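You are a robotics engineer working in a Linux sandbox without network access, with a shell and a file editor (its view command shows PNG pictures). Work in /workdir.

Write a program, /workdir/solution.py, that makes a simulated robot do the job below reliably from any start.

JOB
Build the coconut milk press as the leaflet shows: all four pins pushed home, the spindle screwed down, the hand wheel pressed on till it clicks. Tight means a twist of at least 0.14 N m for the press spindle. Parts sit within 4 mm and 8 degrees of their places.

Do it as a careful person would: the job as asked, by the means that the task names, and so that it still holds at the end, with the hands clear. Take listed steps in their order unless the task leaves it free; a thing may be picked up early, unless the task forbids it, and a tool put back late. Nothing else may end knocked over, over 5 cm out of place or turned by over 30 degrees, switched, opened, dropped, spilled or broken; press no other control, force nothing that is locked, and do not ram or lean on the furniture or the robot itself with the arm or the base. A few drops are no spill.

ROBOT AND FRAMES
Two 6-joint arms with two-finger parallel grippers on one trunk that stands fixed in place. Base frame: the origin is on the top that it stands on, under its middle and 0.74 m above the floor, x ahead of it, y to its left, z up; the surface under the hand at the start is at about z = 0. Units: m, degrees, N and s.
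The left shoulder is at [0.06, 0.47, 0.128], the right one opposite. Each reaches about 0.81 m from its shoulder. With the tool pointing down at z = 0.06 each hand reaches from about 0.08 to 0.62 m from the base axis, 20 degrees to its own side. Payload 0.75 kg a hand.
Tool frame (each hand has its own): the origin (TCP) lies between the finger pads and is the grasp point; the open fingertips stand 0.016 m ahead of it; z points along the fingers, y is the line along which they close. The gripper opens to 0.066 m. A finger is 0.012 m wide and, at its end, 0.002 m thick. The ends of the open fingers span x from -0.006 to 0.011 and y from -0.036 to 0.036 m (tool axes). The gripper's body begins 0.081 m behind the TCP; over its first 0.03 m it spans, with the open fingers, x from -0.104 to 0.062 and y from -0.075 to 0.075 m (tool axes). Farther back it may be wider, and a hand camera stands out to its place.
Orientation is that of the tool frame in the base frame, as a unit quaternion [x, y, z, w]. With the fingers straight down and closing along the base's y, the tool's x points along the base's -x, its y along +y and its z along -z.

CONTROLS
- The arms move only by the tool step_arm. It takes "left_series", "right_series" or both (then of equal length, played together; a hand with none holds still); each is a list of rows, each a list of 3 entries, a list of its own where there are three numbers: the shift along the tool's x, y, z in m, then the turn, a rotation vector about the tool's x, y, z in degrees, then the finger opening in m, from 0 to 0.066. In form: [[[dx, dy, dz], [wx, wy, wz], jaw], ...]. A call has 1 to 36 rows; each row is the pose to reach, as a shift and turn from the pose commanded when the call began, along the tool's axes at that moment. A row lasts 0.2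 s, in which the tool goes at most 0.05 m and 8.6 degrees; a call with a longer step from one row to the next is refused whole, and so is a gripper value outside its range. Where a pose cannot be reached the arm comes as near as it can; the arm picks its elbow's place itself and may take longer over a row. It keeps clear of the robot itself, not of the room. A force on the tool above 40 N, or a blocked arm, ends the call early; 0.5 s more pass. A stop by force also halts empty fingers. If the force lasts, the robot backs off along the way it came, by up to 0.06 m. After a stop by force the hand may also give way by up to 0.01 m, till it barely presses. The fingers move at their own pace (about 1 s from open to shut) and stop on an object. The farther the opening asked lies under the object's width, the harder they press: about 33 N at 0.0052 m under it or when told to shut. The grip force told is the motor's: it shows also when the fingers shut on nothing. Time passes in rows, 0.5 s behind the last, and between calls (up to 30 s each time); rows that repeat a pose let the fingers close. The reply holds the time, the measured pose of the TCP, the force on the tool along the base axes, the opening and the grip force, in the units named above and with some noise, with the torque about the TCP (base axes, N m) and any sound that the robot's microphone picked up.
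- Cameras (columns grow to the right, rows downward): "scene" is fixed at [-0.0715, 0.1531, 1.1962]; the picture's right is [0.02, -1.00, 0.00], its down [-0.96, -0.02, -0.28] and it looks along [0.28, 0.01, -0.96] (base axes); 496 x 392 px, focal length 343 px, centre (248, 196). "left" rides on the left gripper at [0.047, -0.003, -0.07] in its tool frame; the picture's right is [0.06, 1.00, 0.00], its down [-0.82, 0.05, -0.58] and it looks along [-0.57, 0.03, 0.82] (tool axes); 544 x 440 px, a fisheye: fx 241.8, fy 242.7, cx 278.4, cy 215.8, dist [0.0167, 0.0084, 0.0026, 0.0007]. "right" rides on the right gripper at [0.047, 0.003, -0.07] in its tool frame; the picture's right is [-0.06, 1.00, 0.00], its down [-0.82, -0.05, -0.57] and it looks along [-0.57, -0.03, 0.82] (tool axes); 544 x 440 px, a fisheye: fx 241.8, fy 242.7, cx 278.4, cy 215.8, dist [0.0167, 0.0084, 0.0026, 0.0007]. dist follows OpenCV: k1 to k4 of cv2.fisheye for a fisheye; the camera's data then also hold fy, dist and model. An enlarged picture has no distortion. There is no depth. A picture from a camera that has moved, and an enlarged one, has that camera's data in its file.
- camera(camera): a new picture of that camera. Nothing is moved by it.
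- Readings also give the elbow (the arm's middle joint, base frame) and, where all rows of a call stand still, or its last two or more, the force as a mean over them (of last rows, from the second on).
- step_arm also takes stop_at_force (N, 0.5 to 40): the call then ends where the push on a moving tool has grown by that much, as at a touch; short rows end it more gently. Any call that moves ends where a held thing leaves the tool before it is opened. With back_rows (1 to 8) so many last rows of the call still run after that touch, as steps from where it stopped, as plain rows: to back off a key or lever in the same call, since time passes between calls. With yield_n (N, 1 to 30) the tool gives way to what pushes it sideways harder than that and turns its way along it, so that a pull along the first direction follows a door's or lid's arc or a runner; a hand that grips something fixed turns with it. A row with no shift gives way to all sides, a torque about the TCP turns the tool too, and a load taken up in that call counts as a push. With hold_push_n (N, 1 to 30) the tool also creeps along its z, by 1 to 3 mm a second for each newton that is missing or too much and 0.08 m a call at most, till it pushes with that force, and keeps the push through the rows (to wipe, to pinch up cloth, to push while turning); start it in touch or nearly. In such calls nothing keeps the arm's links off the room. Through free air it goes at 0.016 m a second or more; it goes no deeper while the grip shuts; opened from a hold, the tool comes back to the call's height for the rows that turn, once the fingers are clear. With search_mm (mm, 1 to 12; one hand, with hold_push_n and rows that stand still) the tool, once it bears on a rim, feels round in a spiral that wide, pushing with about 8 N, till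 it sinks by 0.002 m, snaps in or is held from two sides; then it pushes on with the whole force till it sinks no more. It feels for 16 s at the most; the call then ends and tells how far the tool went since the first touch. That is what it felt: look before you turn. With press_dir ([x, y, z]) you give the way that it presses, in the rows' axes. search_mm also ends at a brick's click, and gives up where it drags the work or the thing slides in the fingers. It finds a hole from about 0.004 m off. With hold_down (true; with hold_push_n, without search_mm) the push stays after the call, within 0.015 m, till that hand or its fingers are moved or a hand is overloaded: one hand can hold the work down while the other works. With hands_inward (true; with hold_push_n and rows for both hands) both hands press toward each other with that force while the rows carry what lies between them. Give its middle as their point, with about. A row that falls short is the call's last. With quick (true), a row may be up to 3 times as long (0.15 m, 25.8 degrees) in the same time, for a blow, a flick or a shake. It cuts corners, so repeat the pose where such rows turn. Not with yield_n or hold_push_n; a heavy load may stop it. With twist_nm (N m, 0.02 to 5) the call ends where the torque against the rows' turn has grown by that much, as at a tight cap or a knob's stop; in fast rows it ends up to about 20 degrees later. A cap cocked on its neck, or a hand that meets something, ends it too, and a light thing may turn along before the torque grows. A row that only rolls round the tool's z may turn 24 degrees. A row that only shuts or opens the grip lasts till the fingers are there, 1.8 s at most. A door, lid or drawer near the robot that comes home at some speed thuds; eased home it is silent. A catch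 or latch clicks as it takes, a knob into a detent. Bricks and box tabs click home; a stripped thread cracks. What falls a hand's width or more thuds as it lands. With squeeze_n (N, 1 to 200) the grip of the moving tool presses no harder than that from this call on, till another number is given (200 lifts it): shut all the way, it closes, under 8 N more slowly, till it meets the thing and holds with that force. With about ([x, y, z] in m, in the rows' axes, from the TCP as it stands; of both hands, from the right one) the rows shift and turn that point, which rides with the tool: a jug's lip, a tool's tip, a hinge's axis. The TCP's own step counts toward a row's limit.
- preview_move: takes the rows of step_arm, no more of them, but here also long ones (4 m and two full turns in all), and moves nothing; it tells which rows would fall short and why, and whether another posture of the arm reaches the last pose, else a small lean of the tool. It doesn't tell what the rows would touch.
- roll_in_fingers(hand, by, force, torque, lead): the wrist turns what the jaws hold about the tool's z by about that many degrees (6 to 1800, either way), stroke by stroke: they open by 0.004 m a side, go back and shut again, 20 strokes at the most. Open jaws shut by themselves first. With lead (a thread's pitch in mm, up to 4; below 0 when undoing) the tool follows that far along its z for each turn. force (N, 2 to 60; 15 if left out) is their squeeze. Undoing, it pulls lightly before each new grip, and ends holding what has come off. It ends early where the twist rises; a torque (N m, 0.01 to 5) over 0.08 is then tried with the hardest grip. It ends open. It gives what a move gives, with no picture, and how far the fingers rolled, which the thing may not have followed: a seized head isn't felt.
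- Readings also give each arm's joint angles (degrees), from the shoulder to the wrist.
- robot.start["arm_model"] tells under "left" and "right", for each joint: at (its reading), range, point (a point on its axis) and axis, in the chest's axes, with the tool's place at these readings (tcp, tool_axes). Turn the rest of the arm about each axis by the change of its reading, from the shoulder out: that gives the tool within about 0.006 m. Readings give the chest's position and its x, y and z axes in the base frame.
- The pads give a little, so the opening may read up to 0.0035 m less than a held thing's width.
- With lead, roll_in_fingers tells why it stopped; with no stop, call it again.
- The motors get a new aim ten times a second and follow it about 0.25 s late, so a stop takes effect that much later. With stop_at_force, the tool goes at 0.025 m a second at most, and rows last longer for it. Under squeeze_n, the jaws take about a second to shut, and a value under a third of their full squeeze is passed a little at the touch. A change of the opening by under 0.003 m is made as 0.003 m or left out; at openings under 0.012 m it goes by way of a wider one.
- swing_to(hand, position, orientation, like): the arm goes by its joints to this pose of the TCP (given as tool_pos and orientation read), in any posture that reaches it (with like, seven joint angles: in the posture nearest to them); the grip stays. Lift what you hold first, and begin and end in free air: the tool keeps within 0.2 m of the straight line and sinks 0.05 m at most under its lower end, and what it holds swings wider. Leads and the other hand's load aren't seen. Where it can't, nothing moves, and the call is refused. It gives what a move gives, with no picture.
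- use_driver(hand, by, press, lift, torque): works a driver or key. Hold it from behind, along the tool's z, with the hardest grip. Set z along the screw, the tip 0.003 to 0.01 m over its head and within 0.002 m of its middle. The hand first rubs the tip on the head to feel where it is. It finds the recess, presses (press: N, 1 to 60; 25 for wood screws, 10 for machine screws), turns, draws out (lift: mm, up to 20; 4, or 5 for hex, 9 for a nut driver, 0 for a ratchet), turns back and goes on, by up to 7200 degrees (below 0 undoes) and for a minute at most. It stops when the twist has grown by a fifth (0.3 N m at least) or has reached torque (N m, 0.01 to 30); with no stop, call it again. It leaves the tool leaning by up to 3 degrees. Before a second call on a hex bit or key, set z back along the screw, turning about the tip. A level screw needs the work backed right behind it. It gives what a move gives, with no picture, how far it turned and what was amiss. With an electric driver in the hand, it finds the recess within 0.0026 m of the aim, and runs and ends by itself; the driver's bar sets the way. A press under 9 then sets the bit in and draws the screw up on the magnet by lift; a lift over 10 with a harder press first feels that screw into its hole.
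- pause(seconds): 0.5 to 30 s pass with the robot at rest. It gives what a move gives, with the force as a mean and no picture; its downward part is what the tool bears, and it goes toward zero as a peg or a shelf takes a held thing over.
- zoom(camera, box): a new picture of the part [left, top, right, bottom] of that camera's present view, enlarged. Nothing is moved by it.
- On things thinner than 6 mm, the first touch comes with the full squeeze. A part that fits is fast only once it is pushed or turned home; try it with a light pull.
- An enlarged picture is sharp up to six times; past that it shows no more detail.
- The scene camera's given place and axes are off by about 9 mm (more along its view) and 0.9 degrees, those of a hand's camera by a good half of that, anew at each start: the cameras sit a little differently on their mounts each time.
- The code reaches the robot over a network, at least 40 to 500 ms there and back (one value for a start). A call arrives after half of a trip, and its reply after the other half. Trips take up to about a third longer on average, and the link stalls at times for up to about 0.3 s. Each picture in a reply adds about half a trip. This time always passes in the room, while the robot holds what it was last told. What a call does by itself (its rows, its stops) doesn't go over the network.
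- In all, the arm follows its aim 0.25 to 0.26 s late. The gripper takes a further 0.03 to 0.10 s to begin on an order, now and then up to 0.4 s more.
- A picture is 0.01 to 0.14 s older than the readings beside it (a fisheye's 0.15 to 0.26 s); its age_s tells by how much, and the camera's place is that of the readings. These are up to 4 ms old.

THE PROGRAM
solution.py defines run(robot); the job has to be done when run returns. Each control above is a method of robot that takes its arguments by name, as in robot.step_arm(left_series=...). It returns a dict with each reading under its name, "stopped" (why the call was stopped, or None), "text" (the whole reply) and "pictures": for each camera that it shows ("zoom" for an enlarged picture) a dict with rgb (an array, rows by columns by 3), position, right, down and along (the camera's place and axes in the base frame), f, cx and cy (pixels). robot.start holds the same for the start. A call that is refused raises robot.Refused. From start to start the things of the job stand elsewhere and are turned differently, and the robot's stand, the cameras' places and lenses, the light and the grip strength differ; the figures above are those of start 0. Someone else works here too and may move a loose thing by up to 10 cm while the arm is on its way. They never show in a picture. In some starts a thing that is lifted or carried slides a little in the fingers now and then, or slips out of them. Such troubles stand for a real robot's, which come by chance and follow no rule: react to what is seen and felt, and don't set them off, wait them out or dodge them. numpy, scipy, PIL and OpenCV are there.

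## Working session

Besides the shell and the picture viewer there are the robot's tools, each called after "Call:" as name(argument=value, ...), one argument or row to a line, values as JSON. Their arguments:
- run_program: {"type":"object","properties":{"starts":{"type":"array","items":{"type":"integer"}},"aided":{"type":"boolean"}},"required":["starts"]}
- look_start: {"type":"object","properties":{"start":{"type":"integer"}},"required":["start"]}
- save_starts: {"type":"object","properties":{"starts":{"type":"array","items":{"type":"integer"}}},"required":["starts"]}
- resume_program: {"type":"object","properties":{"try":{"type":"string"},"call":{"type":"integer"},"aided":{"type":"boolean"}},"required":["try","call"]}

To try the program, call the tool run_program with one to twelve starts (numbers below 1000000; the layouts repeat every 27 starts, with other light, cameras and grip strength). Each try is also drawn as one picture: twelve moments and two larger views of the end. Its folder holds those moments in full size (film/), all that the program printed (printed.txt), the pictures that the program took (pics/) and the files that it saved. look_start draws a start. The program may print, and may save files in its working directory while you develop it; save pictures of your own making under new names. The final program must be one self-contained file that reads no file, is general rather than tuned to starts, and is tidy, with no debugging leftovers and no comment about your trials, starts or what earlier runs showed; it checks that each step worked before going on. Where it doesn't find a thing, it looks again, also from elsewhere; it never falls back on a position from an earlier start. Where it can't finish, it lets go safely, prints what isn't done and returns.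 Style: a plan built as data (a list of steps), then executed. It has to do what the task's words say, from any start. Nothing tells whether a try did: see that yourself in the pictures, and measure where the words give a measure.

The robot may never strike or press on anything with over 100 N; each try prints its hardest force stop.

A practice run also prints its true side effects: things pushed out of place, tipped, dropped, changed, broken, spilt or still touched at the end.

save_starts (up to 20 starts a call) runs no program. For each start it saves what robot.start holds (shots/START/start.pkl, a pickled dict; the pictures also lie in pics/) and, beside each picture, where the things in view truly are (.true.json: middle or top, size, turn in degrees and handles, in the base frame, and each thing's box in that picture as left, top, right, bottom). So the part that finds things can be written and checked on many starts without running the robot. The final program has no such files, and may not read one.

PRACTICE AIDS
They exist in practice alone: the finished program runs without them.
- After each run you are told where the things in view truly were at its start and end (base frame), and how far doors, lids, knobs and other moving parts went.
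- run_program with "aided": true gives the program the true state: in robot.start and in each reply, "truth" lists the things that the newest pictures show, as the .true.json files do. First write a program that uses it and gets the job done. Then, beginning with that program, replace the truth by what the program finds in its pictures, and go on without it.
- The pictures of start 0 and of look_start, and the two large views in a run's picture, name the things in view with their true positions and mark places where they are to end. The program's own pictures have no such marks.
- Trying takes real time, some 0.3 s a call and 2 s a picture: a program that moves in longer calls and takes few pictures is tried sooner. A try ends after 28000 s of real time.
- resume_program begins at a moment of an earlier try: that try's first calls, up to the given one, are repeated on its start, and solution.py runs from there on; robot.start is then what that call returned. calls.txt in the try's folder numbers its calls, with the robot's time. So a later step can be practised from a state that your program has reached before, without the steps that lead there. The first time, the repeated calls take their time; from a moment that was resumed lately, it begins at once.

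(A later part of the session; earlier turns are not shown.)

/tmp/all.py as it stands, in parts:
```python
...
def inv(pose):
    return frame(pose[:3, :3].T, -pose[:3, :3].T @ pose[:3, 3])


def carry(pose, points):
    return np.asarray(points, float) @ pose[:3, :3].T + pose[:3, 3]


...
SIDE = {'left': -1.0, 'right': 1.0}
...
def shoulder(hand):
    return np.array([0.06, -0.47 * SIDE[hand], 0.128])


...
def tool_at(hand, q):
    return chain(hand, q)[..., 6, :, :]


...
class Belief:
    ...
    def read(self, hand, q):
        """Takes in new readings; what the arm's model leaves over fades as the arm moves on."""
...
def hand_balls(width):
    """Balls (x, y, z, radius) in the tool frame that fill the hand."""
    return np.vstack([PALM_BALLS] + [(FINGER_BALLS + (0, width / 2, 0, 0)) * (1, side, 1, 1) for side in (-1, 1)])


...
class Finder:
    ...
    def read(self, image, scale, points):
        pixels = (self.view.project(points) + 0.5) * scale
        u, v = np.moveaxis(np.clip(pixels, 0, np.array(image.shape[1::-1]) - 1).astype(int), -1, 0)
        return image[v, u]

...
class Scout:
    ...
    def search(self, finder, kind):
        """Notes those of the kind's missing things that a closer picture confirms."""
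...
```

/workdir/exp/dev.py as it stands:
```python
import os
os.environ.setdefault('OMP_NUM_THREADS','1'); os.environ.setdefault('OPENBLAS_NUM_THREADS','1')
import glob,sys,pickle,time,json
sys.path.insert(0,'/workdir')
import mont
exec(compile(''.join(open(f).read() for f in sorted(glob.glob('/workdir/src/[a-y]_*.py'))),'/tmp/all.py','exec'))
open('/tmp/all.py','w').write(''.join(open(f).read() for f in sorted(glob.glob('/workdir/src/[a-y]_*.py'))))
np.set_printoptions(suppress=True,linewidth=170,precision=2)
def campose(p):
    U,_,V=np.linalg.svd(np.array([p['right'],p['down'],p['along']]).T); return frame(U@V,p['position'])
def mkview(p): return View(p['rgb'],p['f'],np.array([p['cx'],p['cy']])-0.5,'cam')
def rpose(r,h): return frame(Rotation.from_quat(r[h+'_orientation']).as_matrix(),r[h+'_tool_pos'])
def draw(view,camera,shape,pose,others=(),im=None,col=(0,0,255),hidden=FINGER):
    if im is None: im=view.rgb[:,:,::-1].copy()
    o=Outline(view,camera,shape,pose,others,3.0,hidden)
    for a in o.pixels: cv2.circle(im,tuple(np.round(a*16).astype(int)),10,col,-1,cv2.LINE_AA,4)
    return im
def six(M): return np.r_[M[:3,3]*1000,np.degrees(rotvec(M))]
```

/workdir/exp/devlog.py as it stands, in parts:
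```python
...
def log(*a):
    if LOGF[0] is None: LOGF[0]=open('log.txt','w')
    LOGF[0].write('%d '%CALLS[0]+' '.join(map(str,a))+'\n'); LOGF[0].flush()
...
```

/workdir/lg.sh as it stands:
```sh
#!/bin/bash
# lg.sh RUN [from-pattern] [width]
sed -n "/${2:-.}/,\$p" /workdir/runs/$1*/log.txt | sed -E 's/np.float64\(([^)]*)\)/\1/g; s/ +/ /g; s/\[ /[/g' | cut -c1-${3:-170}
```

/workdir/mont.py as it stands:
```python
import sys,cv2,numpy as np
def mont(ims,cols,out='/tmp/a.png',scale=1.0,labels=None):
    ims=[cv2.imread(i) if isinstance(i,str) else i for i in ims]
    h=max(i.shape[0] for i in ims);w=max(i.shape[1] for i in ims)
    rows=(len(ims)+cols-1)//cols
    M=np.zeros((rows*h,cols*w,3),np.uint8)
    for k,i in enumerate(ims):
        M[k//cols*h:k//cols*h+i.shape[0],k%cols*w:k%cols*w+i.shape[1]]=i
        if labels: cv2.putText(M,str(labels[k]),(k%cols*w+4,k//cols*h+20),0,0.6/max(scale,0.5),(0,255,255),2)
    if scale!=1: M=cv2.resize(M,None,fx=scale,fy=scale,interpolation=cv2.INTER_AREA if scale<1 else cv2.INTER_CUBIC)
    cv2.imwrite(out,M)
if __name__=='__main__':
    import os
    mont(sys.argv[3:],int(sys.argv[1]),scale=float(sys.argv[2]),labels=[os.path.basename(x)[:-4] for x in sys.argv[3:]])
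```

```bash
cd /workdir; free -m; tail -3 runs/030_start4/calls.txt | cut -c1-200; for s in 0 2 3 5 8 9 10 11; do echo == $s; grep -E "TROUBLE|GONE|FOUND" runs/030_start$s/log.txt | sed -E 's/ +/ /g' | cut -c1-110 | awk '$1>105 && !s[substr($0,index($0," "))]++' | head -14; done; for s in 0 2 3 4 5 6 7 8 9 10 11 12; do grep "find spindle" runs/030_start$s/log.txt | sed -E 's/ +/ /g; s/find spindle//' | head -4 | tr '\n' '|'; echo; done
```

```text
               total        used        free      shared  buff/cache   available
Mem:            3984         346        3579          13         293        3637
Swap:              0           0           0
89 251.3 s zoom
90 255.6 s step_arm
91 255.7 s zoom
== 0
262 TROUBLE the plunger is not where it was
273 FOUND plunger [633.7 592.8 0.1 0. -0. -0.5]
639 TROUBLE no grasp brings the spindle to its place
== 2
589 TROUBLE the left arm fell short of its aim
== 3
321 TROUBLE the upright 2 is not where it was
343 FOUND upright 2 [ 53.7 223.9 0.1 0. -0. 56.3]
414 TROUBLE the pin 1 is not where it was
427 FOUND pin 1 [192.9 391. 15. 11. 89.7 -10.8]
431 TROUBLE the pin 3 is not where it was
444 FOUND pin 3 [210.1 460.9 15.2 10.9 89.7 -10.7]
448 TROUBLE the pin 2 is not where it was
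461 FOUND pin 2 [201.4 425.8 15.1 10.9 89.7 -10.7]
== 5
== 8
242 TROUBLE the plunger is not where it was
256 FOUND plunger [166.1 291.9 -0. 0.1 -0. -0.5]
513 TROUBLE the pin 1 does not go in
== 9
273 TROUBLE the plunger is not where it was
289 FOUND plunger [190.4 175.6 -0.1 0. -0. -0.5]
== 10
522 TROUBLE the pin 3 is not where it was
535 FOUND pin 3 [184.5 435.9 15.1 -3.9 90.2 3.9]
== 11
649 TROUBLE the left arm was stopped in row 7 (left hand): the held thing left the tool; the commanded pose is
665 FOUND spindle [ 242.8 234.2 5.5 101.7 24.7 -120. ]
67  m0.58 q0.44 s0.43 t1.00 [148.3 328.3 5.5]|67  m0.58 q0.61 s0.38 t1.00 [282.5 725.3 5.5]|67  m0.44 q0.45 s0.37 t0.98 [195.2 725.9 5.7]|67  m0.35 q0.31 s0.36 t0.98 [226.1 727.3 5.6]|
71  m0.59 q0.46 s0.46 t1.00 [126.7 249.5 5.7]|
72  m0.69 q0.49 s0.59 t1.00 [611.1 335.2 5.1]|
73  m0.51 q0.42 s0.44 t0.99 [547.7 79.7 5.6]|73  m0.56 q0.48 s0.36 t1.00 [440.3 136.9 5.5]|
74  m0.50 q0.36 s0.43 t1.00 [577.1 226.1 5.5]|
67  m0.59 q0.40 s0.59 t1.00 [472. 94.9 5.4]|
68  m0.70 q0.54 s0.53 t1.00 [466.3 101.2 5.4]|68  m0.38 q0.37 s0.38 t0.88 [502.3 51.9 5.5]|68  m0.33 q0.36 s0.34 t1.00 [219.8 648.4 5.4]|
71  m0.52 q0.37 s0.44 t1.00 [408.5 522. 5.6]|71  m0.39 q0.29 s0.35 t1.00 [271.2 632.1 5.2]|
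71  m0.70 q0.52 s0.52 t1.00 [487.6 101.6 5.5]|71  m0.51 q0.60 s0.32 t0.94 [281. 623.6 5.5]|
71  m0.65 q0.45 s0.61 t1.00 [351.6 517.3 5.2]|71  m0.49 q0.57 s0.36 t0.98 [225.6 628.8 5.6]|
70  m0.56 q0.42 s0.41 t1.00 [266. 196.2 5.6]|70  m0.37 q0.30 s0.39 t1.00 [212. 169.8 5.5]|664  m0.59 q0.42 s0.49 t1.00 [242.8 234.2 5.6]|664  m0.36 q0.51 s0.32 t0.79 [220.5 628.1 5.5]|
70  m0.56 q0.40 s0.48 t1.00 [567. 536. 5.1]|70  m0.43 q0.61 s0.38 t1.00 [473.8 714.3 6.5]|
```

```bash
cd /workdir; cat > exp/selfc.py <<'EOF'
exec(open('/workdir/exp/dev.py').read())
import re
balls=hand_balls(0.03)
rows=[]
for f in sorted(glob.glob('/workdir/runs/0[2-9]*/texts.txt')):
    for blk in open(f).read().split('\n#'):
        for hand in SIDE:
            m=re.search(hand+r'_joint angles: (\[.*?\])',blk)
            if not m: continue
            q=np.delete(np.array(json.loads(m.group(1))),2); bad=hand+' hand out of reach' in blk
            w=float(re.search(hand+r'_width: (\S+)',blk).group(1))
            if q[2]<135 and not bad: continue
            T=tool_at(hand,q); B=hand_balls(w); p=carry(T,B[:,:3])-shoulder(hand)*(1,1,0)
            r=np.hypot(p[:,0],p[:,1])-B[:,3]; r2=np.where(p[:,2]-B[:,3]<0.16,r,1); i=r2.argmin()
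            rows.append((r2[i]*1000,bad,f.split('/')[3],blk.split()[0],i,round(p[i,2]*1000),q.round(), re.search(r'short by \S+ m',blk).group(0) if bad else ''))
rows.sort(key=lambda r:r[0]); n=0; seen_=set()
for r in rows:
    k=(r[2],int(r[3].strip('#'))//12,r[1])
    if r[1] or (n<14 and k not in seen_): print('%.0f'%r[0],*r[1:]); n+=not r[1]; seen_.add(k)
EOF
python3 exp/selfc.py
```

```text
59 False 030_start2 603 14 171 [  -6.  -20.  151.    9.   61. -164.] 
59 True 030_start2 602 14 171 [  -6.  -20.  151.    9.   61. -164.] short by 0.007 m
60 False 030_start2 616 14 168 [  -5.  -19.  151.   10.   60. -164.] 
60 True 030_start2 589 14 166 [  -5.  -19.  152.   10.   60. -163.] short by 0.01 m
60 False 030_start2 590 14 166 [  -5.  -19.  152.   10.   60. -163.] 
60 True 030_start2 615 14 168 [  -5.  -19.  151.   10.   60. -164.] short by 0.003 m
61 False 030_start2 587 14 175 [  -5.  -20.  150.    9.   62. -164.] 
97 False 030_start0 498 16 111 [-32. -19. 153.  -0.  52.  -9.] 
97 False 029_start4 658 16 107 [ 23. -21. 155.   0.  49.  11.] 
98 False 029_start4 660 16 107 [ 23. -22. 155.   0.  49.  11.] 
98 False 030_start6 395 0 136 [ 50. -28. 152. -16.  51. -92.] 
98 False 030_start6 397 0 135 [ 49. -28. 152. -15.  50. -96.] 
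99 False 029_start4 531 16 130 [ -2. -25. 152.  -0.  56. -14.] 
100 False 029_start4 527 16 145 [ -2. -28. 150.  -0.  60. -15.] 
101 False 030_start9 675 16 116 [ -1. -13. 150.   2.  60.   1.] 
103 False 030_start10 543 16 116 [  8. -14. 151.   6.  59.  10.] 
104 False 030_start10 602 16 164 [ -3. -18. 144.   3.  75.   1.] 
107 True 023_start1 806 14 174 [  43.  -13.  146.   10.   62. -147.] short by 0.003 m
107 True 023_start1 807 14 174 [  43.  -13.  146.   10.   62. -147.] short by 0.006 m
107 True 023_start1 808 14 174 [  43.  -13.  146.   10.   62. -147.] short by 0.007 m
108 True 029_start1 855 14 176 [  43.  -13.  146.   10.   63. -148.] short by 0.004 m
108 True 023_start1 805 14 175 [  43.  -13.  146.   10.   62. -147.] short by 0.003 m
109 True 030_start6 516 11 114 [  6. -20. 152.   8.  56.  27.] short by 0.003 m
```

```bash
cd /workdir; cat >> exp/selfc.py <<'EOF'
print()
out=[];seen_=set()
for r in rows:
    T=tool_at('left',r[6]); c=carry(inv(T),shoulder('left')); 
    out.append((np.hypot(*c[:2]),r[1],r[2],r[3],c*1000,r[6],T[:3,3]*1000-shoulder('left')*(1000,1000,0)))
n=0
for o in sorted(out,key=lambda o:o[0]):
    k=(o[2],int(o[3].strip('#'))//25,o[1])
    if k not in seen_ and (o[1] or n<16): print('%.0f'%(o[0]*1000),o[1],o[2][4:],o[3],o[4].round(),o[5],'r%.0f z%.0f'%(np.hypot(*o[6][:2]),o[6][2])); n+=not o[1]
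    seen_.add(k)
EOF
python3 exp/selfc.py | sed -n '/^$/,$p'; for s in 3; do ./lg.sh 030_start3 "^31[5-9] hops" | grep -v find | head -12;  ./lg.sh 030_start3 "^41[0-9] hops" | grep -E "see.* left|TROUB|go left" | head -8; done; ./lg.sh 030_start10 "^51[0-9] hops" | grep -E "see.* left|TROUB|go left" | head -5
```

```text
147 False start12 259 [147.   3.  34.] [ 69. -21. 137.   3.  84.  -4.] r150 z110
148 False start10 602 [147.  14.  -7.] [ -3. -18. 144.   3.  75.   1.] r136 z69
149 False start8 334 [148. -15.  -2.] [ 48. -40. 143.   2.  76.  -9.] r149 z129
149 False start9 678 [149.   8. -15.] [ -2. -22. 145.   2.  73.   0.] r140 z73
151 False start2 632 [130.  77. -23.] [ -6. -20. 146.  10.  72.  16.] r140 z66
152 False start10 546 [142.  53. -23.] [  8. -22. 146.   6.  71.  12.] r142 z69
154 True start2 589 [-133.  -76.  -66.] [  -5.  -19.  152.   10.   60. -163.] r138 z34
154 False start2 590 [-133.  -76.  -66.] [  -5.  -19.  152.   10.   60. -163.] r138 z34
156 False start0 502 [153. -27. -40.] [-33. -28. 148.   0.  66. -10.] r151 z72
156 False start2 603 [-138.  -72.  -61.] [  -6.  -20.  151.    9.   61. -164.] r142 z40
156 True start2 602 [-138.  -72.  -61.] [  -6.  -20.  151.    9.   61. -164.] r142 z40
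156 False start4 661 [154.  30. -55.] [ 23. -29. 150.   0.  62.  11.] r153 z65
156 False start4 537 [152. -38. -55.] [ -2. -30. 150.  -0.  62. -14.] r154 z68
157 False start6 517 [126.  94. -78.] [  7. -20. 153.   8.  56.  27.] r144 z30
157 False start10 477 [131.  87. -48.] [ 23. -28. 149.   5.  64.  27.] r153 z68
157 False start0 601 [157.   9. -15.] [-21. -19. 144.   1.  72.   2.] r146 z68
158 False start6 530 [123.  98. -42.] [  6. -26. 148.   8.  66.  28.] r152 z68
158 False start9 597 [153.  40. -15.] [  9. -20. 144.   4.  72.   9.] r148 z71
162 True start6 516 [130.  96. -76.] [  6. -20. 152.   8.  56.  27.] r151 z33
177 True start1 855 [-126. -123.  -48.] [  43.  -13.  146.   10.   63. -148.] r160 z39
179 True start1 806 [-126. -127.  -51.] [  43.  -13.  146.   10.   62. -147.] r163 z38
317 hops [('upright 2', 'l', 'base', 0.5)] tilt 0
317 go left 4 [90. -21. 118. 1. 83. -43.] 0.022
320 see#193 left upright 2 q0.19 w251 s1.5 [2.5 -1.9 -0.4 -0.2 -0.1 6.8] BADJOLT
321 see#194 left upright 2 q0.14 w246 s1.5 [-0.4 -0.9 0.2 -0. 0.1 -0.1] BAD
321 TROUBLE the upright 2 is not where it was
323 see#195 scene beam q0.87 w392 s0.4 [0. -0. 0. 0. 0. 0.] 
323 see#196 scene rest q0.61 w267 s0.8 [-0.1 0.1 -0. -0. 0. -0. ] 
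323 see#197 scene pin 1 q0.51 w51 s0.3 [0. -0. -0.1 -0. -0. 0. ] 
323 see#198 scene pin 2 q0.50 w40 s0.2 [0. -0. -0. -0. -0. -0.] 
323 see#199 scene pin 3 q0.57 w50 s0.3 [0. -0. -0.1 -0. -0. -0. ] 
323 see#200 scene pin 4 q0.54 w61 s0.1 [0. 0. 0. 0. -0. 0.] 
323 see#201 scene wheel q0.76 w89 s0.4 [-0.1 -0. -0. -0. 0. -0. ] 
411 go left 3 [28. -18. 144. 2. 64. 11.] 0.022
413 see#255 left pin 1 q0.31 w162 s1.9 [1.2 0.2 -0.3 -0.1 -0.1 -0. ] BAD
414 see#256 left pin 1 q0.30 w163 s2.1 [1.3 0.2 -0.4 -0.3 0. 0. ] BAD
414 TROUBLE the pin 1 is not where it was
415 go left 3 [-90. -19. 90. -0. 109. 0.] 0.022
427 go left 3 [8. -19. 145. -2. 64. -7.] 0.022
430 see#266 left pin 3 q0.29 w164 s1.8 [1.1 0.5 -0.1 -0.3 0. 0. ] BAD
431 see#267 left pin 3 q0.29 w163 s1.9 [1.1 0.5 -0.1 -0.4 0.1 0. ] BAD
518 go left 3 [9. -19. 146. 3. 68. 10.] 0.022
521 see#265 left pin 3 q0.29 w172 s2.3 [0.8 0.9 0.6 -0.1 -0. 0. ] BAD
522 see#266 left pin 3 q0.27 w164 s2.2 [1. 0.5 0.7 0.1 -0.1 0. ] BAD
522 TROUBLE the pin 3 is not where it was
523 go left 3 [-90. -19. 90. -0. 109. 0.] 0.022
```

```bash
cd /workdir; cat exp/show.py; python3 exp/show.py 030_start3 0.75 193 255 266
```

```text
exec(open('/workdir/exp/dev.py').read())
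def load(run):
    out=[]
    with open(glob.glob(f'/workdir/runs/{run}*')[0]+'/seen.pkl','rb') as f:
        while True:
            try: out.append(pickle.load(f))
            except EOFError: return out
def scene_of(e):
    v=View(cv2.imdecode(e['jpg'],1),e['f'],e['c'],e['camera'])
    others=[(KINDS[k].shape,P) for n,(k,P) in e['things'].items() if n!=e['name']]+[(jaws(e['widths'][h]),e['tools'][h]) for h in SIDE if h!=e['name']]
    shape=jaws(e['widths'][e['name']]) if e['name'] in SIDE else KINDS[e['things'][e['name']][0]].shape
    return v,shape,others
if __name__=='__main__':
    S=load(sys.argv[1]); ims=[]; ks=[int(k) for k in sys.argv[3:]]
    for k in ks:
        e=S[k]; v,shape,others=scene_of(e); hid=ROBOT if e['name'] in SIDE else FINGER
        im=draw(v,e['cam'],shape,e['prior'],others,col=(255,200,0),hidden=hid) if gap(e['prior'],e['found'])[0]>0.002 else None
        ims.append(draw(v,e['cam'],shape,e['found'],others,im,hidden=hid))
    mont.mont(ims,min(len(ims),3 if len(ims)<7 else 4),scale=float(sys.argv[2]),labels=['%d %s %.2f'%(k,S[k]['name'],S[k]['q']) for k in ks])
```

View /tmp/a.png

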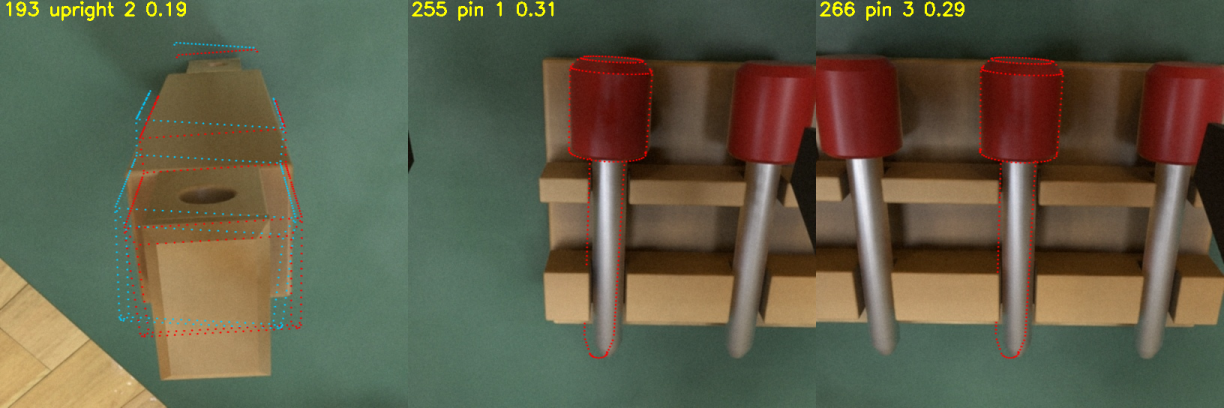

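```bash
cd /workdir; cat src/d_vision.py
```

```text
# ---------------------------------------------------------------- matching shapes to pictures

OPPONENT = np.array([[0.45, 0.45, 0.45], [0.95, -0.95, 0], [0.45, 0.45, -0.9]], np.float32)
DICE = np.random.default_rng(0)


class View:
    """An undistorted picture, with the arms' readings at its time."""

    def __init__(self, rgb, focal, centre, camera):
        self.rgb, self.focal, self.centre, self.camera = rgb, focal, np.asarray(centre, float), camera
        self.readings, self.widths = {}, {}
        self.size, self.half = np.array(rgb.shape[1::-1]), None
        smooth = cv2.GaussianBlur(rgb.astype(np.float32), (0, 0), 0.8)
        self.image = smooth @ OPPONENT.T

    def halved(self):
        if self.half is None:
            rgb = cv2.resize(self.rgb[:self.size[1] // 2 * 2, :self.size[0] // 2 * 2], None, fx=0.5, fy=0.5,
                             interpolation=cv2.INTER_AREA)
            self.half = View(rgb, self.focal / 2, (self.centre - 0.5) / 2, self.camera)
        return self.half

    def grain(self):
        """A slope of colour that plain surfaces rarely show in this picture."""
        step = np.linalg.norm(self.image[::5, 2::3] - self.image[::5, :-2:3], axis=2) / 2
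        return float(np.clip(4 * np.percentile(step, 40), 1.2, 4))

    def project(self, points):
        return points[..., :2] / np.maximum(points[..., 2:], 1e-3) * self.focal + self.centre

    def rays(self, pixels):
        return unit(np.c_[(pixels - self.centre) / self.focal, np.ones(len(pixels))])

    def holds(self, pixels, border=3):
        return ((pixels > border) & (pixels < self.size - 1 - border)).all(-1)

    def slopes(self, pixels, normals, reach):
        """The colour's slope across each edge, from -reach to reach pixels off it."""
        steps = np.arange(-reach - 1, reach + 2, dtype=np.float32)
        total = 0
        for side in (-2.0, -0.7, 0.7, 2.0):
            line = (pixels + side * normals[:, ::-1] * (-1, 1))[:, None] + normals[:, None] * steps[:, None]
            total = total + cv2.remap(self.image, line.astype(np.float32), None, cv2.INTER_LINEAR,
                                      borderMode=cv2.BORDER_REPLICATE)
        return (total[:, 2:] - total[:, :-2]) / 8


class Outline:
    """The edges of a shape that a camera should see, with the change of colour across each."""

    def __init__(self, view, camera, shape, pose, others, spacing=4.0, hidden=ROBOT):
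        self.view, self.seen = view, inv(camera) @ pose
        points, tangents = shape.edges(inv(self.seen)[:3, 3])
        local = carry(self.seen, points)
        pixels = view.project(local)
        way = view.project(local + 1e-5 * tangents @ self.seen[:3, :3].T) - pixels
        scale = view.focal / np.maximum(local[:, 2], 1e-3)
        keep = (local[:, 2] > 0.02) & view.holds(pixels) & (np.linalg.norm(way, axis=1) > 2e-6 * scale)
        i = np.flatnonzero(keep)
        eye, bodies = camera[:3, 3], [(shape, pose)] + list(others)
        depth = render(eye, unit(local[i]) @ camera[:3, :3].T, bodies, -0.25 * MM)[0]
        i = i[depth > np.linalg.norm(local[i], axis=1) - 0.2 * MM]
        slant = np.round(np.arctan2(way[i, 1], way[i, 0]) % np.pi * 4 / np.pi) % 4
        cells = np.c_[np.floor(pixels[i] / spacing), slant] @ (1, 4096, 4096 ** 2)
        i = i[np.unique(cells, return_index=True)[1]]
        normals = unit(way[i])[:, ::-1] * (-1, 1)
        off = normals * np.maximum(1.5, 0.5 * MM * scale[i])[:, None]
        rays = view.rays(np.vstack([pixels[i] - off, pixels[i] + off])) @ camera[:3, :3].T
        depth, material, colour, light = render(eye, rays, bodies)
        covered = (material >= hidden) & (depth < np.tile(np.linalg.norm(local[i], axis=1), 2) + 3 * MM)
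        material, colour, light = material.reshape(2, -1), colour.reshape(2, -1, 3), light.reshape(2, -1)
        keep = ~covered.reshape(2, -1).any(0) & (material != TABLE).any(0)
        self.points, self.pixels, self.normals = points[i][keep], pixels[i][keep], normals[keep]
        self.scale, self.material = scale[i][keep], material[:, keep]
        change = (colour[1] - colour[0])[keep] @ OPPONENT.T
        contrast = np.linalg.norm(change, axis=1)
        plain = (material[0] == material[1])[keep] & (light.min(0) > 0.7)[keep]
        self.trust = np.where(contrast > 22, np.where(plain, 0.35, 1.0), 0.0)
        self.change = unit(np.nan_to_num(change))
        self.weight = np.where(contrast > 22, np.where(plain, 0.7, 1.0), np.where(np.isnan(contrast), 0.6, 0.25))

    def jacobian(self):
        """Pixels across each edge for a small twist of the shape."""
        local = carry(self.seen, self.points)
        pull = np.c_[self.normals, -(self.normals * local[:, :2]).sum(1) / local[:, 2]] * self.scale[:, None]
        pull = pull @ self.seen[:3, :3]
        return np.c_[pull, np.cross(self.points, pull)]

    def candidates(self, reach, most=5):
        """Offsets and merits of the picture's edges that could be each of these."""
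        slope = self.view.slopes(self.pixels, self.normals, reach + 1)
        size = np.linalg.norm(slope, axis=2)
        agree = (slope * self.change[:, None]).sum(2) / (size + 1e-6)
        plain = self.view.grain()
        merit = size ** 2 / (size ** 2 + plain ** 2) * np.clip(0.85 + self.trust[:, None] * (1.1 * agree - 0.65), 0.05, 1)
        before, middle, after = size[:, :-2], size[:, 1:-1], size[:, 2:]
        merit = np.where((middle >= before) & (middle > after) & (middle > 0.5 * plain), merit[:, 1:-1], 0)
        offset = np.arange(-reach, reach + 1) + np.clip(0.5 * (before - after) / (before - 2 * middle + after - 1e-9), -1, 1)
        best = np.argsort(-merit, axis=1)[:, :most]
        return np.take_along_axis(offset, best, 1), np.take_along_axis(merit, best, 1)


class Evidence:
    """What a picture says about small moves z of an outline, in units of the prior's deviation."""

    def __init__(self, outline, root, reach, least=0.2 * MM):
        self.jacobian = outline.jacobian() @ root
        self.offset, self.merit = outline.candidates(reach, 3 + reach // 5)
        self.weight = outline.weight
        self.width = np.maximum(0.7, least * outline.scale)

    def nearest(self, z, blur):
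        miss = self.offset[None] - (z @ self.jacobian.T)[..., None]
        fit = self.merit * np.exp(-0.5 * (miss / (blur * self.width[:, None])) ** 2)
        best = fit.argmax(2)[..., None]
        return np.take_along_axis(miss, best, 2)[..., 0], np.take_along_axis(fit, best, 2)[..., 0]

    def quality(self, z, blur=1.0):
        return self.nearest(z, blur)[1] @ self.weight / self.weight.sum()

    def guesses(self, count):
        """Moves that each explain a few edges drawn at random."""
        rows = np.arange(count)
        z, cov = np.zeros((count, 6)), np.tile(np.eye(6), (count, 1, 1))
        odds = self.weight * self.merit[:, 0] + 1e-6
        for _ in range(9):
            drawn = DICE.choice(len(odds), (count, 5), p=odds / odds.sum())
            spread = np.einsum('hki,hij,hkj->hk', self.jacobian[drawn], cov, self.jacobian[drawn])
            pick = spread.argmax(1)
            i = drawn[rows, pick]
            variance = spread[rows, pick] + (1.5 * self.width[i]) ** 2
            miss = self.offset[i] - (z * self.jacobian[i]).sum(1, keepdims=True)
            chance = self.merit[i] * np.exp(-0.25 * miss ** 2 / variance[:, None])
            k = (chance * DICE.exponential(size=chance.shape) ** 2).argmax(1)
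            gain = np.einsum('hij,hj->hi', cov, self.jacobian[i]) / variance[:, None]
            gain *= chance[rows, k, None] > 0.03
            z += gain * miss[rows, k, None]
            cov -= gain[:, :, None] * gain[:, None] * variance[:, None, None]
        return z

    def polish(self, z, home, blurs):
        """Reweighted least squares from each move; also the information at the end."""
        for blur in blurs:
            miss, fit = self.nearest(z, blur)
            weight = fit * self.weight / (blur * self.width) ** 2 * 0.5
            information = np.einsum('hn,ni,nj->hij', weight, self.jacobian, self.jacobian, optimize=True)
            z = z + np.linalg.solve(information + np.eye(6), ((weight * miss) @ self.jacobian + home - z)[..., None])[..., 0]
        return z, information


class Match:
    def __init__(self, pose, information=np.zeros((6, 6)), quality=0.0, weight=0.0, surprise=0.0):
        self.pose, self.information = pose, information
        self.quality, self.weight, self.surprise = quality, weight, surprise


def match(view, camera, shape, pose, cov, others=(), hidden=FINGER):
    """The pose near `pose` (covariance `cov`) at which the shape's edges fit the picture best."""
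    root = np.linalg.cholesky(cov + 1e-14 * np.eye(6))
    whiten = np.linalg.inv(root)
    outline = Outline(view, camera, shape, pose, others, 5.0, hidden)
    if outline.weight.sum() < 12:
        return Match(pose)
    spread = np.percentile(np.linalg.norm(outline.jacobian() @ root, axis=1), 90)
    levels = [view]
    while spread > 14 and len(outline.pixels) > 110 and len(levels) < 4:
        levels.insert(0, levels[0].halved())
        outline, spread = Outline(levels[0], camera, shape, pose, others, 4.0, hidden), spread / 2
    evidence = Evidence(outline, root, int(np.clip(3 * spread + 2, 4, 45)))
    worth = 0.25 * min(outline.weight.sum(), 400)
    blur = float(np.clip(spread / 6, 1.3, 2.5))
    z = np.vstack([np.zeros(6), evidence.guesses(int(np.clip(40 * spread, 60, 400)))])
    z = z[np.argsort((z * z).sum(1) / 2 - worth * evidence.quality(z, 1.5 * blur))[:24]]
    z = evidence.polish(z, 0, (2 * blur, 1.5 * blur, blur, blur))[0]
    cost = (z * z).sum(1) / 2 - worth * evidence.quality(z, blur)
    starts = []
    for k in np.argsort(cost):
        distinct = all(np.percentile(np.abs(evidence.jacobian @ (z[k] - s)), 85) > 2.5 for s in starts)
        if distinct and len(starts) < 3 and cost[k] < cost.min() + 0.12 * worth:
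            starts.append(z[k])
    results = [Match(pose)]
    for start in starts:
        found = pose @ twist(root @ start)
        for level, reach in [(level, 6) for level in levels] + [(view, 3)]:
            blurs = (3, 2.5, 2, 1.5, 1.2) if reach > 3 else (1.5, 1.2, 1, 1)
            outline = Outline(level, camera, shape, found, others, 4.0, hidden)
            if outline.weight.sum() < 12:
                break
            evidence = Evidence(outline, root, reach)
            step, information = evidence.polish(np.zeros((1, 6)), whiten @ untwist(inv(found) @ pose), blurs)
            found = found @ twist(root @ step[0])
        else:
            results.append(Match(found, whiten.T @ information[0] @ whiten, float(evidence.quality(step)[0]),
                                 float(outline.weight.sum()), norm(whiten @ untwist(inv(pose) @ found))))
    return max(results, key=lambda m: worth * m.quality - m.surprise ** 2 / 2)
```

```bash
cd /workdir; grep -E "upright 2" runs/030_start3/log.txt | sed -E 's/ +/ /g' | cut -c1-110 | head -12;  grep -E "find upright" runs/030_start3/log.txt | sed -E 's/ +/ /g' | head; echo; grep -h BAD runs/029*/log.txt runs/030*/log.txt | sed -E 's/ +/ /g' | awk '{n=$4; q=($5 ~ /^q/)?$5:$6; w=($5 ~ /^q/)?$6:$7; s=($5 ~ /^q/)?$7:$8; if (w!="w0") a[n" "$3]=a[n" "$3]" "q"/"s} END{for(k in a) print k":"a[k]}' | cut -c1-400 | sort; echo; grep -h "see#" runs/029*/log.txt runs/030*/log.txt | grep -v BAD | sed -E 's/ +/ /g' | python3 -c "
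import sys,re,collections,numpy as np
d=collections.defaultdict(list)
for l in sys.stdin:
    p=l.split(); d[p[3],p[2]=='scene'].append(float(re.search(r' q(\S+)',l).group(1)))
for k in sorted(d): print(k,len(d[k]),np.percentile(d[k],[0,2,10,50]).round(2))"
```

```text
82 see#59 left upright 2 q0.48 w169 s0.5 [ 0.2 -1.4 0. 0. 0. -1.1] 
82 FOUND upright 2 [ 56.2 229.3 -0. 0. 0. -43.6]
283 hops [('upright 1', 'l', 'base', 3.4), ('upright 2', 'l', 'base', 4.2)] tilt 30
317 hops [('upright 2', 'l', 'base', 0.5)] tilt 0
320 see#193 left upright 2 q0.19 w251 s1.5 [ 2.5 -1.9 -0.4 -0.2 -0.1 6.8] BADJOLT
321 see#194 left upright 2 q0.14 w246 s1.5 [-0.4 -0.9 0.2 -0. 0.1 -0.1] BAD
321 TROUBLE the upright 2 is not where it was
343 see#220 left upright 2 q0.54 w167 s0.7 [ 0.6 -0.1 0.4 0. 0. 0.7] 
343 FOUND upright 2 [ 53.7 223.9 0.1 0. -0. 56.3]
343 hops [('upright 2', 'l', 'base', 0.6)] tilt 0
345 see#221 left upright 2 q0.61 w238 s2.3 [-0.6 1. 1.5 0. 0.1 -3.7] JOLT
348 see#222 left upright 2 q0.62 w276 s1.0 [ 0.3 0. -0.3 -0. 0. 0. ] 
65 find upright m0.54 q0.40 s0.52 t1.00 [103.6 216.3 0.6]
65 find upright m0.54 q0.40 s0.51 t1.00 [107.5 226. 0.4]
65 find upright m0.79 q0.62 s0.51 t1.00 [106.1 222.6 1.3]
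65 find upright m0.82 q0.67 s0.44 t1.00 [107.1 222.5 0.9]
65 find upright m0.50 q0.40 s0.40 t1.00 [105.3 221.5 0.3]
81 find upright m0.68 q0.57 s0.36 t0.99 [ 56.8 230.5 -0.1]
81 find upright m0.66 q0.60 s0.33 t0.92 [ 55.4 223. 0.2]
81 find upright m0.41 q0.41 s0.30 t0.92 [ 46.7 212.8 -0. ]
81 find upright m0.57 q0.56 s0.28 t0.86 [ 56.4 224.5 -0. ]
81 find upright m0.37 q0.35 s0.24 t1.00 [ 43.6 207.2 -0.1]

beam left: q0.17/s0.9 q0.25/s0.9 q0.24/s1.3 q0.29/s2.0
disc right: q0.02/s1.1 q0.02/s0.7
pin left: q0.11/s1.3 q0.11/s1.5 q0.29/s2.3 q0.27/s2.2 q0.31/s1.9 q0.30/s2.1 q0.29/s1.8 q0.29/s1.9 q0.31/s1.6 q0.29/s1.8
plunger left: q0.03/s0.6 q0.03/s0.4 q0.01/s0.5 q0.01/s0.7 q0.04/s0.2 q0.04/s0.3
upright left: q0.19/s1.5 q0.14/s1.5 q0.30/s1.1 q0.24/s0.6
upright scene: q0.00/s0.0 q0.00/s0.0 q0.01/s0.1 q0.01/s0.7 q0.01/s0.1 q0.02/s0.6

('base', False) 814 [0.41 0.53 0.64 0.78]
('base', True) 32 [0.67 0.67 0.69 0.74]
('beam', False) 426 [0.35 0.44 0.53 0.74]
('beam', True) 110 [0.57 0.6  0.65 0.83]
('cup', False) 136 [0.41 0.43 0.49 0.69]
('cup', True) 30 [0.43 0.44 0.46 0.56]
('disc', False) 201 [0.4  0.46 0.49 0.63]
('disc', True) 54 [0.57 0.58 0.58 0.75]
('holder', True) 16 [0.83 0.83 0.85 0.91]
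('leaflet', True) 16 [0.76 0.76 0.78 0.85]
('left', False) 32 [0.9  0.9  0.9  0.93]
('pan', False) 156 [0.47 0.58 0.65 0.75]
('pan', True) 44 [0.58 0.6  0.77 0.82]
('pin', False) 716 [0.34 0.4  0.47 0.61]
('pin', True) 531 [0.33 0.39 0.44 0.52]
('plunger', False) 135 [0.4  0.42 0.45 0.66]
('plunger', True) 96 [0.59 0.6  0.7  0.76]
('rest', False) 23 [0.42 0.43 0.46 0.57]
('rest', True) 162 [0.4  0.44 0.51 0.61]
('right', False) 32 [0.9  0.9  0.93 0.94]
('sleeve', False) 169 [0.51 0.59 0.68 0.76]
('sleeve', True) 58 [0.53 0.64 0.69 0.75]
('spindle', False) 222 [0.26 0.3  0.35 0.41]
('spindle', True) 213 [0.25 0.32 0.37 0.43]
('upright', False) 245 [0.33 0.39 0.45 0.65]
('upright', True) 203 [0.5  0.53 0.59 0.73]
('wheel', False) 99 [0.55 0.56 0.62 0.69]
('wheel', True) 267 [0.49 0.55 0.61 0.72]
```

```bash
cd /workdir; ./lg.sh 030_start8 "hops ..'disc'" | awk '$1<300' | grep -vE "find|scene|go (left|right)" | cut -c1-110; for s in 0 2 3 5 6 7 9 10 11 12; do grep -E "offset (cup|pan|disc|sleeve|plunger)" runs/030_start$s/log.txt | sed -E 's/ +/ /g; s/[0-9]+ offset//; s/deg//' | tr '\n' '|'; echo; done
```

```text
165 hops [('disc', 'r', 'base', 4.3)] tilt 30
167 see#116 right disc q0.66 w410 s1.8 [0.7 0.2 0.1 -0.1 0.1 0. ] 
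170 see#117 right disc q0.66 w379 s1.2 [-0.1 -0.2 -0.2 -0. 0. -0. ] 
174 at grasp [0. -0.3 0.4 0.1 -0. 0.1]
175 gripped 0.0116 31.9
177 see#118 right disc q0.45 w298 s0.9 [-0.1 -0.6 -0.2 0.1 0.2 0. ] 
177 in hand [-0. -0.4 0.2 0.1 0.2 0.2] 0.0116
179 see#119 right disc q0.49 w315 s0.3 [0. -0. -0. 0. -0.1 0. ] 
180 see#120 right base q0.68 w289 s1.2 [-0.2 0.5 -0.2 0.1 -0. -0. ] 
182 see#121 right disc q0.50 w317 s0.2 [-0.1 0. -0. 0. 0. -0. ] 
183 see#122 right base q0.68 w303 s0.4 [-0. 0.1 -0.1 -0. -0. -0. ] 
187 hover [0. 0. 0.]
187 off [-0.1 -0.5 17. ] [2.3, 2.2, -1.2]
188 off [-0.3 0.3 12.1] [2.0, 3.4, -0.8]
189 see#123 right disc q0.49 w314 s0.1 [-0. 0. 0. -0. 0. -0.] 
189 off [-2.1 -0. 12.5] [2.0, 3.4, -0.8]
189 off [-2.1 -0. 12.5] [2.0, 3.4, -0.8]
190 off [-0.1 0.4 2.3] [2.9, 2.2, 1.5]
191 off [0.4 1.1 0.5] [2.9, 3.9, 1.9]
196 see#124 right base q0.67 w482 s0.8 [0.1 0.2 -0.1 -0. 0. -0. ] 
197 see#125 right disc q0.68 w370 s1.8 [-0.8 1.7 0.1 0.1 0.2 0. ] 
197 offset disc [-1.5 0.2 0.6] 0.1 deg
197 CHECKPOINT 3 call 197 clock 461.6 cpu 65
201 hops [('sleeve', 'l', 'disc', 9.6), ('sleeve', 'r', 'disc', 3.6)] tilt 30
203 see#137 right sleeve q0.76 w270 s2.3 [1.2 -0.4 -0.4 -0. 0.1 0. ] 
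206 see#138 right sleeve q0.76 w230 s0.9 [0. -0.2 -0.1 -0. 0. 0. ] 
208 at grasp [0.4 -0.4 0.5 -0. 0.2 -0. ]
209 gripped 0.0034 31.9
211 see#139 right sleeve q0.75 w189 s2.1 [-4.1 0.3 0.4 -0.5 -0.1 0. ] 
211 in hand [-3.7 0.7 1. -0.6 -0.3 0. ] 0.0034
213 see#140 right sleeve q0.74 w193 s0.3 [0. -0.2 0.1 -0.2 -0. 0. ] 
214 see#141 right disc q0.61 w159 s1.0 [-0.5 0.1 -0. 0. 0. 0. ] 
216 see#142 right sleeve q0.75 w196 s0.2 [0. -0. 0. -0. -0. 0.] 
217 see#143 right disc q0.79 w114 s0.7 [0. -0.1 -0.2 0. -0. -0. ] 
223 hover [0. 0. 0.]
223 off [-0.2 -0.4 7.7] [-1.1, -1.3, -3.1]
224 off [-0.2 1. 4.2] [3.5, 6.8, 0.8]
225 off [0.4 1.5 4. ] [6.1, 9.9, 1.9]
226 off [-0.8 -0.2 2.3] [6.0, 7.9, 1.4]
227 see#144 right sleeve q0.73 w178 s0.3 [0.2 -0.2 0.1 -0.2 -0.1 0. ] 
227 off [-2.2 -0.5 2.6] [6.0, 7.9, 1.4]
227 off [-2.2 -0.5 2.6] [6.0, 7.9, 1.4]
228 off [-1.1 -0.6 -0.5] [-5.6, -10.2, -3.9]
233 see#145 right disc q0.60 w169 s5.0 [-1.9 -0.6 -0.3 -0.1 0.1 0. ] 
234 see#146 right sleeve q0.81 w240 s0.9 [-0.3 0.8 -0. -0.2 -0. -0. ] 
234 offset sleeve [-1.1 0. 0.1] 0.1 deg
234 CHECKPOINT 4 call 234 clock 527.0 cpu 67
236 hops [('plunger', 'l', 'sleeve', 2.1)] tilt 10
241 see#157 left plunger q0.01 w309 s0.5 [-0.3 0. 0. 0. 0. 0. ] BAD
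242 see#158 left plunger q0.01 w309 s0.7 [-0.4 0.1 -0. 0. 0. 0. ] BAD
242 TROUBLE the plunger is not where it was
256 FOUND plunger [166.1 291.9 -0. 0.1 -0. -0.5]
256 hops [('plunger', 'l', 'sleeve', 2.9)] tilt 10
259 see#172 left plunger q0.71 w313 s2.5 [-0.1 1.2 0.8 0.1 -0. -0. ] 
262 see#173 left plunger q0.69 w313 s0.9 [0. 0.2 -0.1 0. -0. 0. ] 
265 at grasp [0.3 -0.7 0. -0.1 0.1 -0.3]
266 gripped 0.0266 32.5
268 see#174 left plunger q0.61 w248 s1.0 [0.4 -1. -0.1 -0.1 -0.1 0. ] 
268 in hand [0.3 -0.2 0. -0.1 -0.2 -0.4] 0.0266
270 see#175 left plunger q0.45 w262 s0.4 [-0. -0.1 -0.1 -0. 0.1 -0. ] 
271 see#176 left sleeve q0.73 w106 s2.3 [-1.1 -0.7 -0.2 0. 0.2 -0. ] 
273 see#177 left plunger q0.47 w255 s0.2 [0. -0. 0. -0. 0. -0.] 
274 see#178 left sleeve q0.72 w109 s1.0 [-0.2 -0.1 -0.2 -0. 0. -0. ] 
277 hover [0. 0. 0.]
277 off [-0.2 0.1 53.5] [-2.1, 1.6, -4.1]
278 off [0.1 -0.2 48.7] [0.4, 0.1, -2.0]
279 see#179 left plunger q0.46 w250 s0.1 [0. -0. -0. -0. 0. -0.] 
279 off [0.5 -0.9 49.2] [0.4, 0.1, -2.0]
279 off [0.5 -0.9 49.2] [0.4, 0.1, -2.0]
280 off [0.8 -0.5 37.5] [2.3, -1.1, -1.6]
281 off [-0.5 -0.3 26.1] [-2.1, 2.7, -2.7]
282 off [-0.3 -0.3 14.9] [-3.8, 5.0, -3.2]
283 off [-0.1 -0. 4.5] [-1.5, 2.1, -0.8]
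284 off [0.3 0.2 -0.3] [-2.8, 2.6, -1.8]
289 see#180 left sleeve q0.80 w261 s1.5 [-0.3 -0.6 0. -0. 0.1 -0. ] 
290 see#181 left plunger q0.49 w179 s0.8 [0.6 0.5 0.1 0. 0. -0. ] 
290 offset plunger [0.4 -0.4 0. ] 0.2 deg
290 CHECKPOINT 5 call 290 clock 647.8 cpu 73
292 hops [('upright 1', 'l', 'base', 3.2), ('upright 2', 'l', 'base', 2.8), ('upright 2', 'r', 'base', 4.8)] t
294 see#186 left upright 2 q0.67 w322 s3.4 [0.6 -0. 1.4 -0.2 -0.1 -0.1] 
297 see#187 left upright 2 q0.65 w304 s1.7 [0.1 -0.2 -0.5 -0.1 0. -0.1] 
 cup [-0.1 0.1 0.3] 0.1 | pan [ 0.6 -0.7 0.2] 0.3 | disc [-0.6 -1.8 -0.5] 0.2 | disc [-0.6 -1.8 -0.5] 0.2 | disc [-0.6 -1.8 -0.5] 0.2 | disc [-0.6 -1.8 -0.5] 0.2 | disc [ 0. -0.2 0.6] 0.1 | sleeve [ 1. -0.6 -0. ] 0.1 | plunger [ 1. -0.9 0. ] 0.1 |
 cup [0.7 0.6 0. ] 0.0 | pan [-0. 0.4 0.2] 0.9 | disc [ 1.3 -0.7 0.7] 0.1 | sleeve [-0.6 -0.9 0.1] 0.1 | plunger [-1. -0.2 -0.1] 0.1 |
 cup [ 0.6 -0.8 -0. ] 0.1 | pan [ 0.7 -0.5 0.4] 0.3 | disc [ 0.7 -0.1 0.6] 0.1 | sleeve [0.8 0.3 0. ] 0.0 | plunger [ 0.7 -0.9 0.1] 0.1 |
 cup [ 0.4 0.1 -0.1] 0.0 | pan [-0.7 -0.8 0.4] 0.5 | disc [0.5 0.2 0.6] 0.1 | sleeve [ 0.3 -0.1 0.1] 0.1 | plunger [0.9 0.6 0.1] 0.1 |
 cup [-0.3 -0.5 0.1] 0.1 | pan [0.1 0.6 0.3] 0.5 | disc [ 0.8 -1. -0.2] 0.1 | disc [ 0.8 -1. -0.2] 0.1 | disc [ 0.8 -1. -0.2] 0.1 | disc [ 0.8 -1. -0.2] 0.1 | disc [1. 0.2 0.5] 0.1 | sleeve [-0.3 0.4 0.1] 0.1 | plunger [0.4 0.4 0. ] 0.1 |
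 cup [-0.3 -1.1 0.1] 0.1 | pan [-0.2 -0.8 0.4] 1.9 | pan [-0.2 -0.8 0.4] 1.9 | pan [-0.2 -0.8 0.4] 1.9 | pan [-0.2 -0.8 0.4] 1.9 | pan [-0.2 -0.4 0.4] 0.3 | disc [-0. -0.7 0.6] 0.0 | sleeve [-0.2 1.3 -0.1] 0.1 | plunger [ 1.1 -1.3 0.1] 0.1 |
 cup [ 1.1 -0.1 0.7] 1.2 | pan [-0.4 0. -0. ] 2.4 | pan [-0.4 0. -0. ] 2.4 | pan [-0.4 0. -0. ] 2.4 | pan [-0.4 0. -0. ] 2.4 | pan [-0.5 0.5 0.5] 0.3 | disc [-0.7 -1.9 0.6] 0.1 | sleeve [0.7 0.4 0. ] 0.0 | plunger [ 0.5 -0.8 0.2] 0.0 |
 cup [ 0.6 0.3 -0.1] 0.1 | pan [-0.6 0.5 0.4] 0.4 | disc [ 1. -1.1 0.5] 0.0 | sleeve [-0.5 0.3 -0. ] 0.1 | plunger [ 0.1 -0.5 -0. ] 0.0 |
 cup [-0.7 0.9 0.7] 1.2 | pan [-0.1 -1.3 0.4] 0.2 | disc [-0.4 -0.1 0.6] 0.1 | sleeve [-0.1 0.3 0.1] 0.0 | plunger [0.4 0.4 0.1] 0.2 |
 cup [-0.2 0.4 0.2] 0.0 | pan [-0.9 -0.7 0.4] 0.3 | disc [2. 0. 0.6] 0.1 | sleeve [-0.8 -0.2 -0. ] 0.1 | plunger [ 0.9 0.5 -0. ] 0.1 |
```

```bash
cd /workdir; cat > exp/stats.py <<'EOF'
import sys,glob,re
for f in sorted(glob.glob('/workdir/runs/%s*/log.txt'%sys.argv[1]),key=lambda f:int(f.split('start')[1].split('/')[0])):
    out=[];cur=None
    for l in open(f):
        p=l.split()
        if 'in hand' in l: out.append([last,0])
        m=re.search(r'see#\d+ \w+ (\w+)',l)
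        if m: last=m.group(1)
        if len(p)>1 and p[1]=='hover' and out: out[-1][1]+=1
        if len(p)>1 and p[1]=='TROUBLE': out.append(['!',1])
    print(f.split('/')[3][4:],' '.join(n[:3]+(str(k) if k!=1 else '') for n,k in out))
EOF
python3 exp/stats.py 030; ./lg.sh 030_start8 "^4[2-4][0-9] hops" | awk '$1<514' | grep -vE "find|scene" | grep -E "hops|hover|see.*pin|off|go " | awk '{ if ($2=="off") {if (prev!="off") print; } else print; prev=$2}' | cut -c1-100 | head -40
```

```text
start0 cup pan dis dis sle ! plu upr upr bea pin pin pin pin pin ! ! ! ! ! ! !
start2 cup pan dis2 sle plu upr upr bea pin pin pin ! ! ! pin spi whe
start3 cup pan dis sle plu upr ! upr bea ! ! ! pin pin pin pin pin spi whe
start4 
start5 cup pan dis sle plu upr upr bea pin pin pin pin pin spi spi whe
start6 cup pan dis dis sle plu upr upr bea pin pin ! pin ! ! ! ! ! ! !
start7 cup pan pan dis sle plu upr upr bea pin pin pin pin pin ! ! ! ! ! ! !
start8 cup pan dis sle ! plu upr upr3 bea pin pin8 !2 pin pin pin pin spi whe
start9 cup pan pan dis sle ! plu upr upr bea pin pin pin pin2 pin spi whe
start10 cup pan dis sle plu upr upr bea pin pin2 pin ! pin pin spi whe
start11 cup pan dis sle plu upr upr bea pin pin pin pin pin ! spi whe
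start12 cup pan dis sle plu upr upr ! ! ! ! ! ! !
431 hops [('pin 1', 'l', 'base', 3.4)] tilt 105
431 offset pin 1 [-0.5 2.8 -0.8] 2.1 deg
431 offset pin 1 [-0.5 2.8 -0.8] 2.1 deg
431 go left 3 [84. 4. 121. -11. 54. -91.] 0.022
434 see#243 left pin 1 q0.55 w154 s2.0 [-0.4 -0. -1.2 -0. 0.4 -0. ] 
437 see#244 left pin 1 q0.52 w167 s1.2 [-0. -0.2 0.1 -0. 0.2 0. ] 
444 see#245 left pin 1 q0.62 w140 s1.8 [-0.3 0.6 2. 0.2 0.1 0. ] 
444 go left 3 [72. 34. 77. -15. 65. -102.] 0.022
446 see#246 left pin 1 q0.65 w140 s0.5 [-0.2 0.1 0.1 0.1 0.2 0. ] 
449 see#248 left pin 1 q0.65 w143 s0.2 [-0. -0. 0. -0. -0. 0.] 
453 hover [0. 0. 0.]
453 off [-26.2 -0.1 0.6] [-2.7, 6.0, -3.3]
456 see#250 left pin 1 q0.61 w140 s0.4 [0. -0. -0. -0. 0.3 0. ] 
456 off [-22.2 -0.5 -0.3] [-3.6, 9.5, -2.2]
458 see#251 left pin 1 q0.65 w147 s0.6 [-0. 0. 0. 0. -0.2 0. ] 
460 hover [0. 0. 0.]
460 off [-25.8 0.4 -0. ] [1.8, -3.3, -0.9]
464 see#253 left pin 1 q0.61 w141 s0.6 [0.1 0. -0.1 -0. 0.3 0. ] 
464 off [-22.6 -1.5 -0.1] [0.5, -2.4, -2.2]
466 see#254 left pin 1 q0.64 w142 s1.0 [-0.1 0. 0.1 0. -0.3 0. ] 
468 hover [0. 1.4 0. ]
468 off [-25.8 1.6 0.3] [1.2, -0.4, -1.7]
471 see#256 left pin 1 q0.58 w147 s0.5 [0.1 0. -0.1 0. 0.3 0. ] 
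471 off [-22.2 -0.1 -0.4] [-1.1, 4.4, -1.1]
473 see#257 left pin 1 q0.64 w142 s1.0 [-0.1 -0. 0.1 -0. -0.3 0. ] 
477 hover [-0. -0.7 1.3]
477 off [-26. -0.9 2.1] [2.4, -6.8, -1.0]
483 see#259 left pin 1 q0.65 w146 s0.3 [-0. -0. 0. -0.1 -0.1 0. ] 
486 hover [-0. -0.7 -1.3]
486 off [-26.5 -0.6 -1.1] [0.8, -1.4, 0.0]
488 see#261 left pin 1 q0.58 w143 s0.5 [0.1 0. -0.1 0. 0.3 0. ] 
488 off [-21.8 -1.6 -1.6] [-2.2, 3.9, -1.6]
490 see#262 left pin 1 q0.64 w141 s0.8 [-0.1 -0. 0.1 -0. -0.3 0. ] 
493 hover [-0. -2.2 -0. ]
493 off [-25.9 -1.9 -0.5] [-0.3, 1.7, -0.7]
495 see#264 left pin 1 q0.62 w137 s0.7 [-0. 0. -0. -0.1 0.7 0. ] 
495 off [-22.4 -1.7 0.3] [-5.1, 12.6, -3.3]
497 see#265 left pin 1 q0.64 w141 s0.4 [-0.1 -0. 0. -0. 0.1 0. ] 
499 hover [0. 1.1 1.8]
499 off [-25.8 1.4 2.1] [-1.0, 0.0, -1.6]
```

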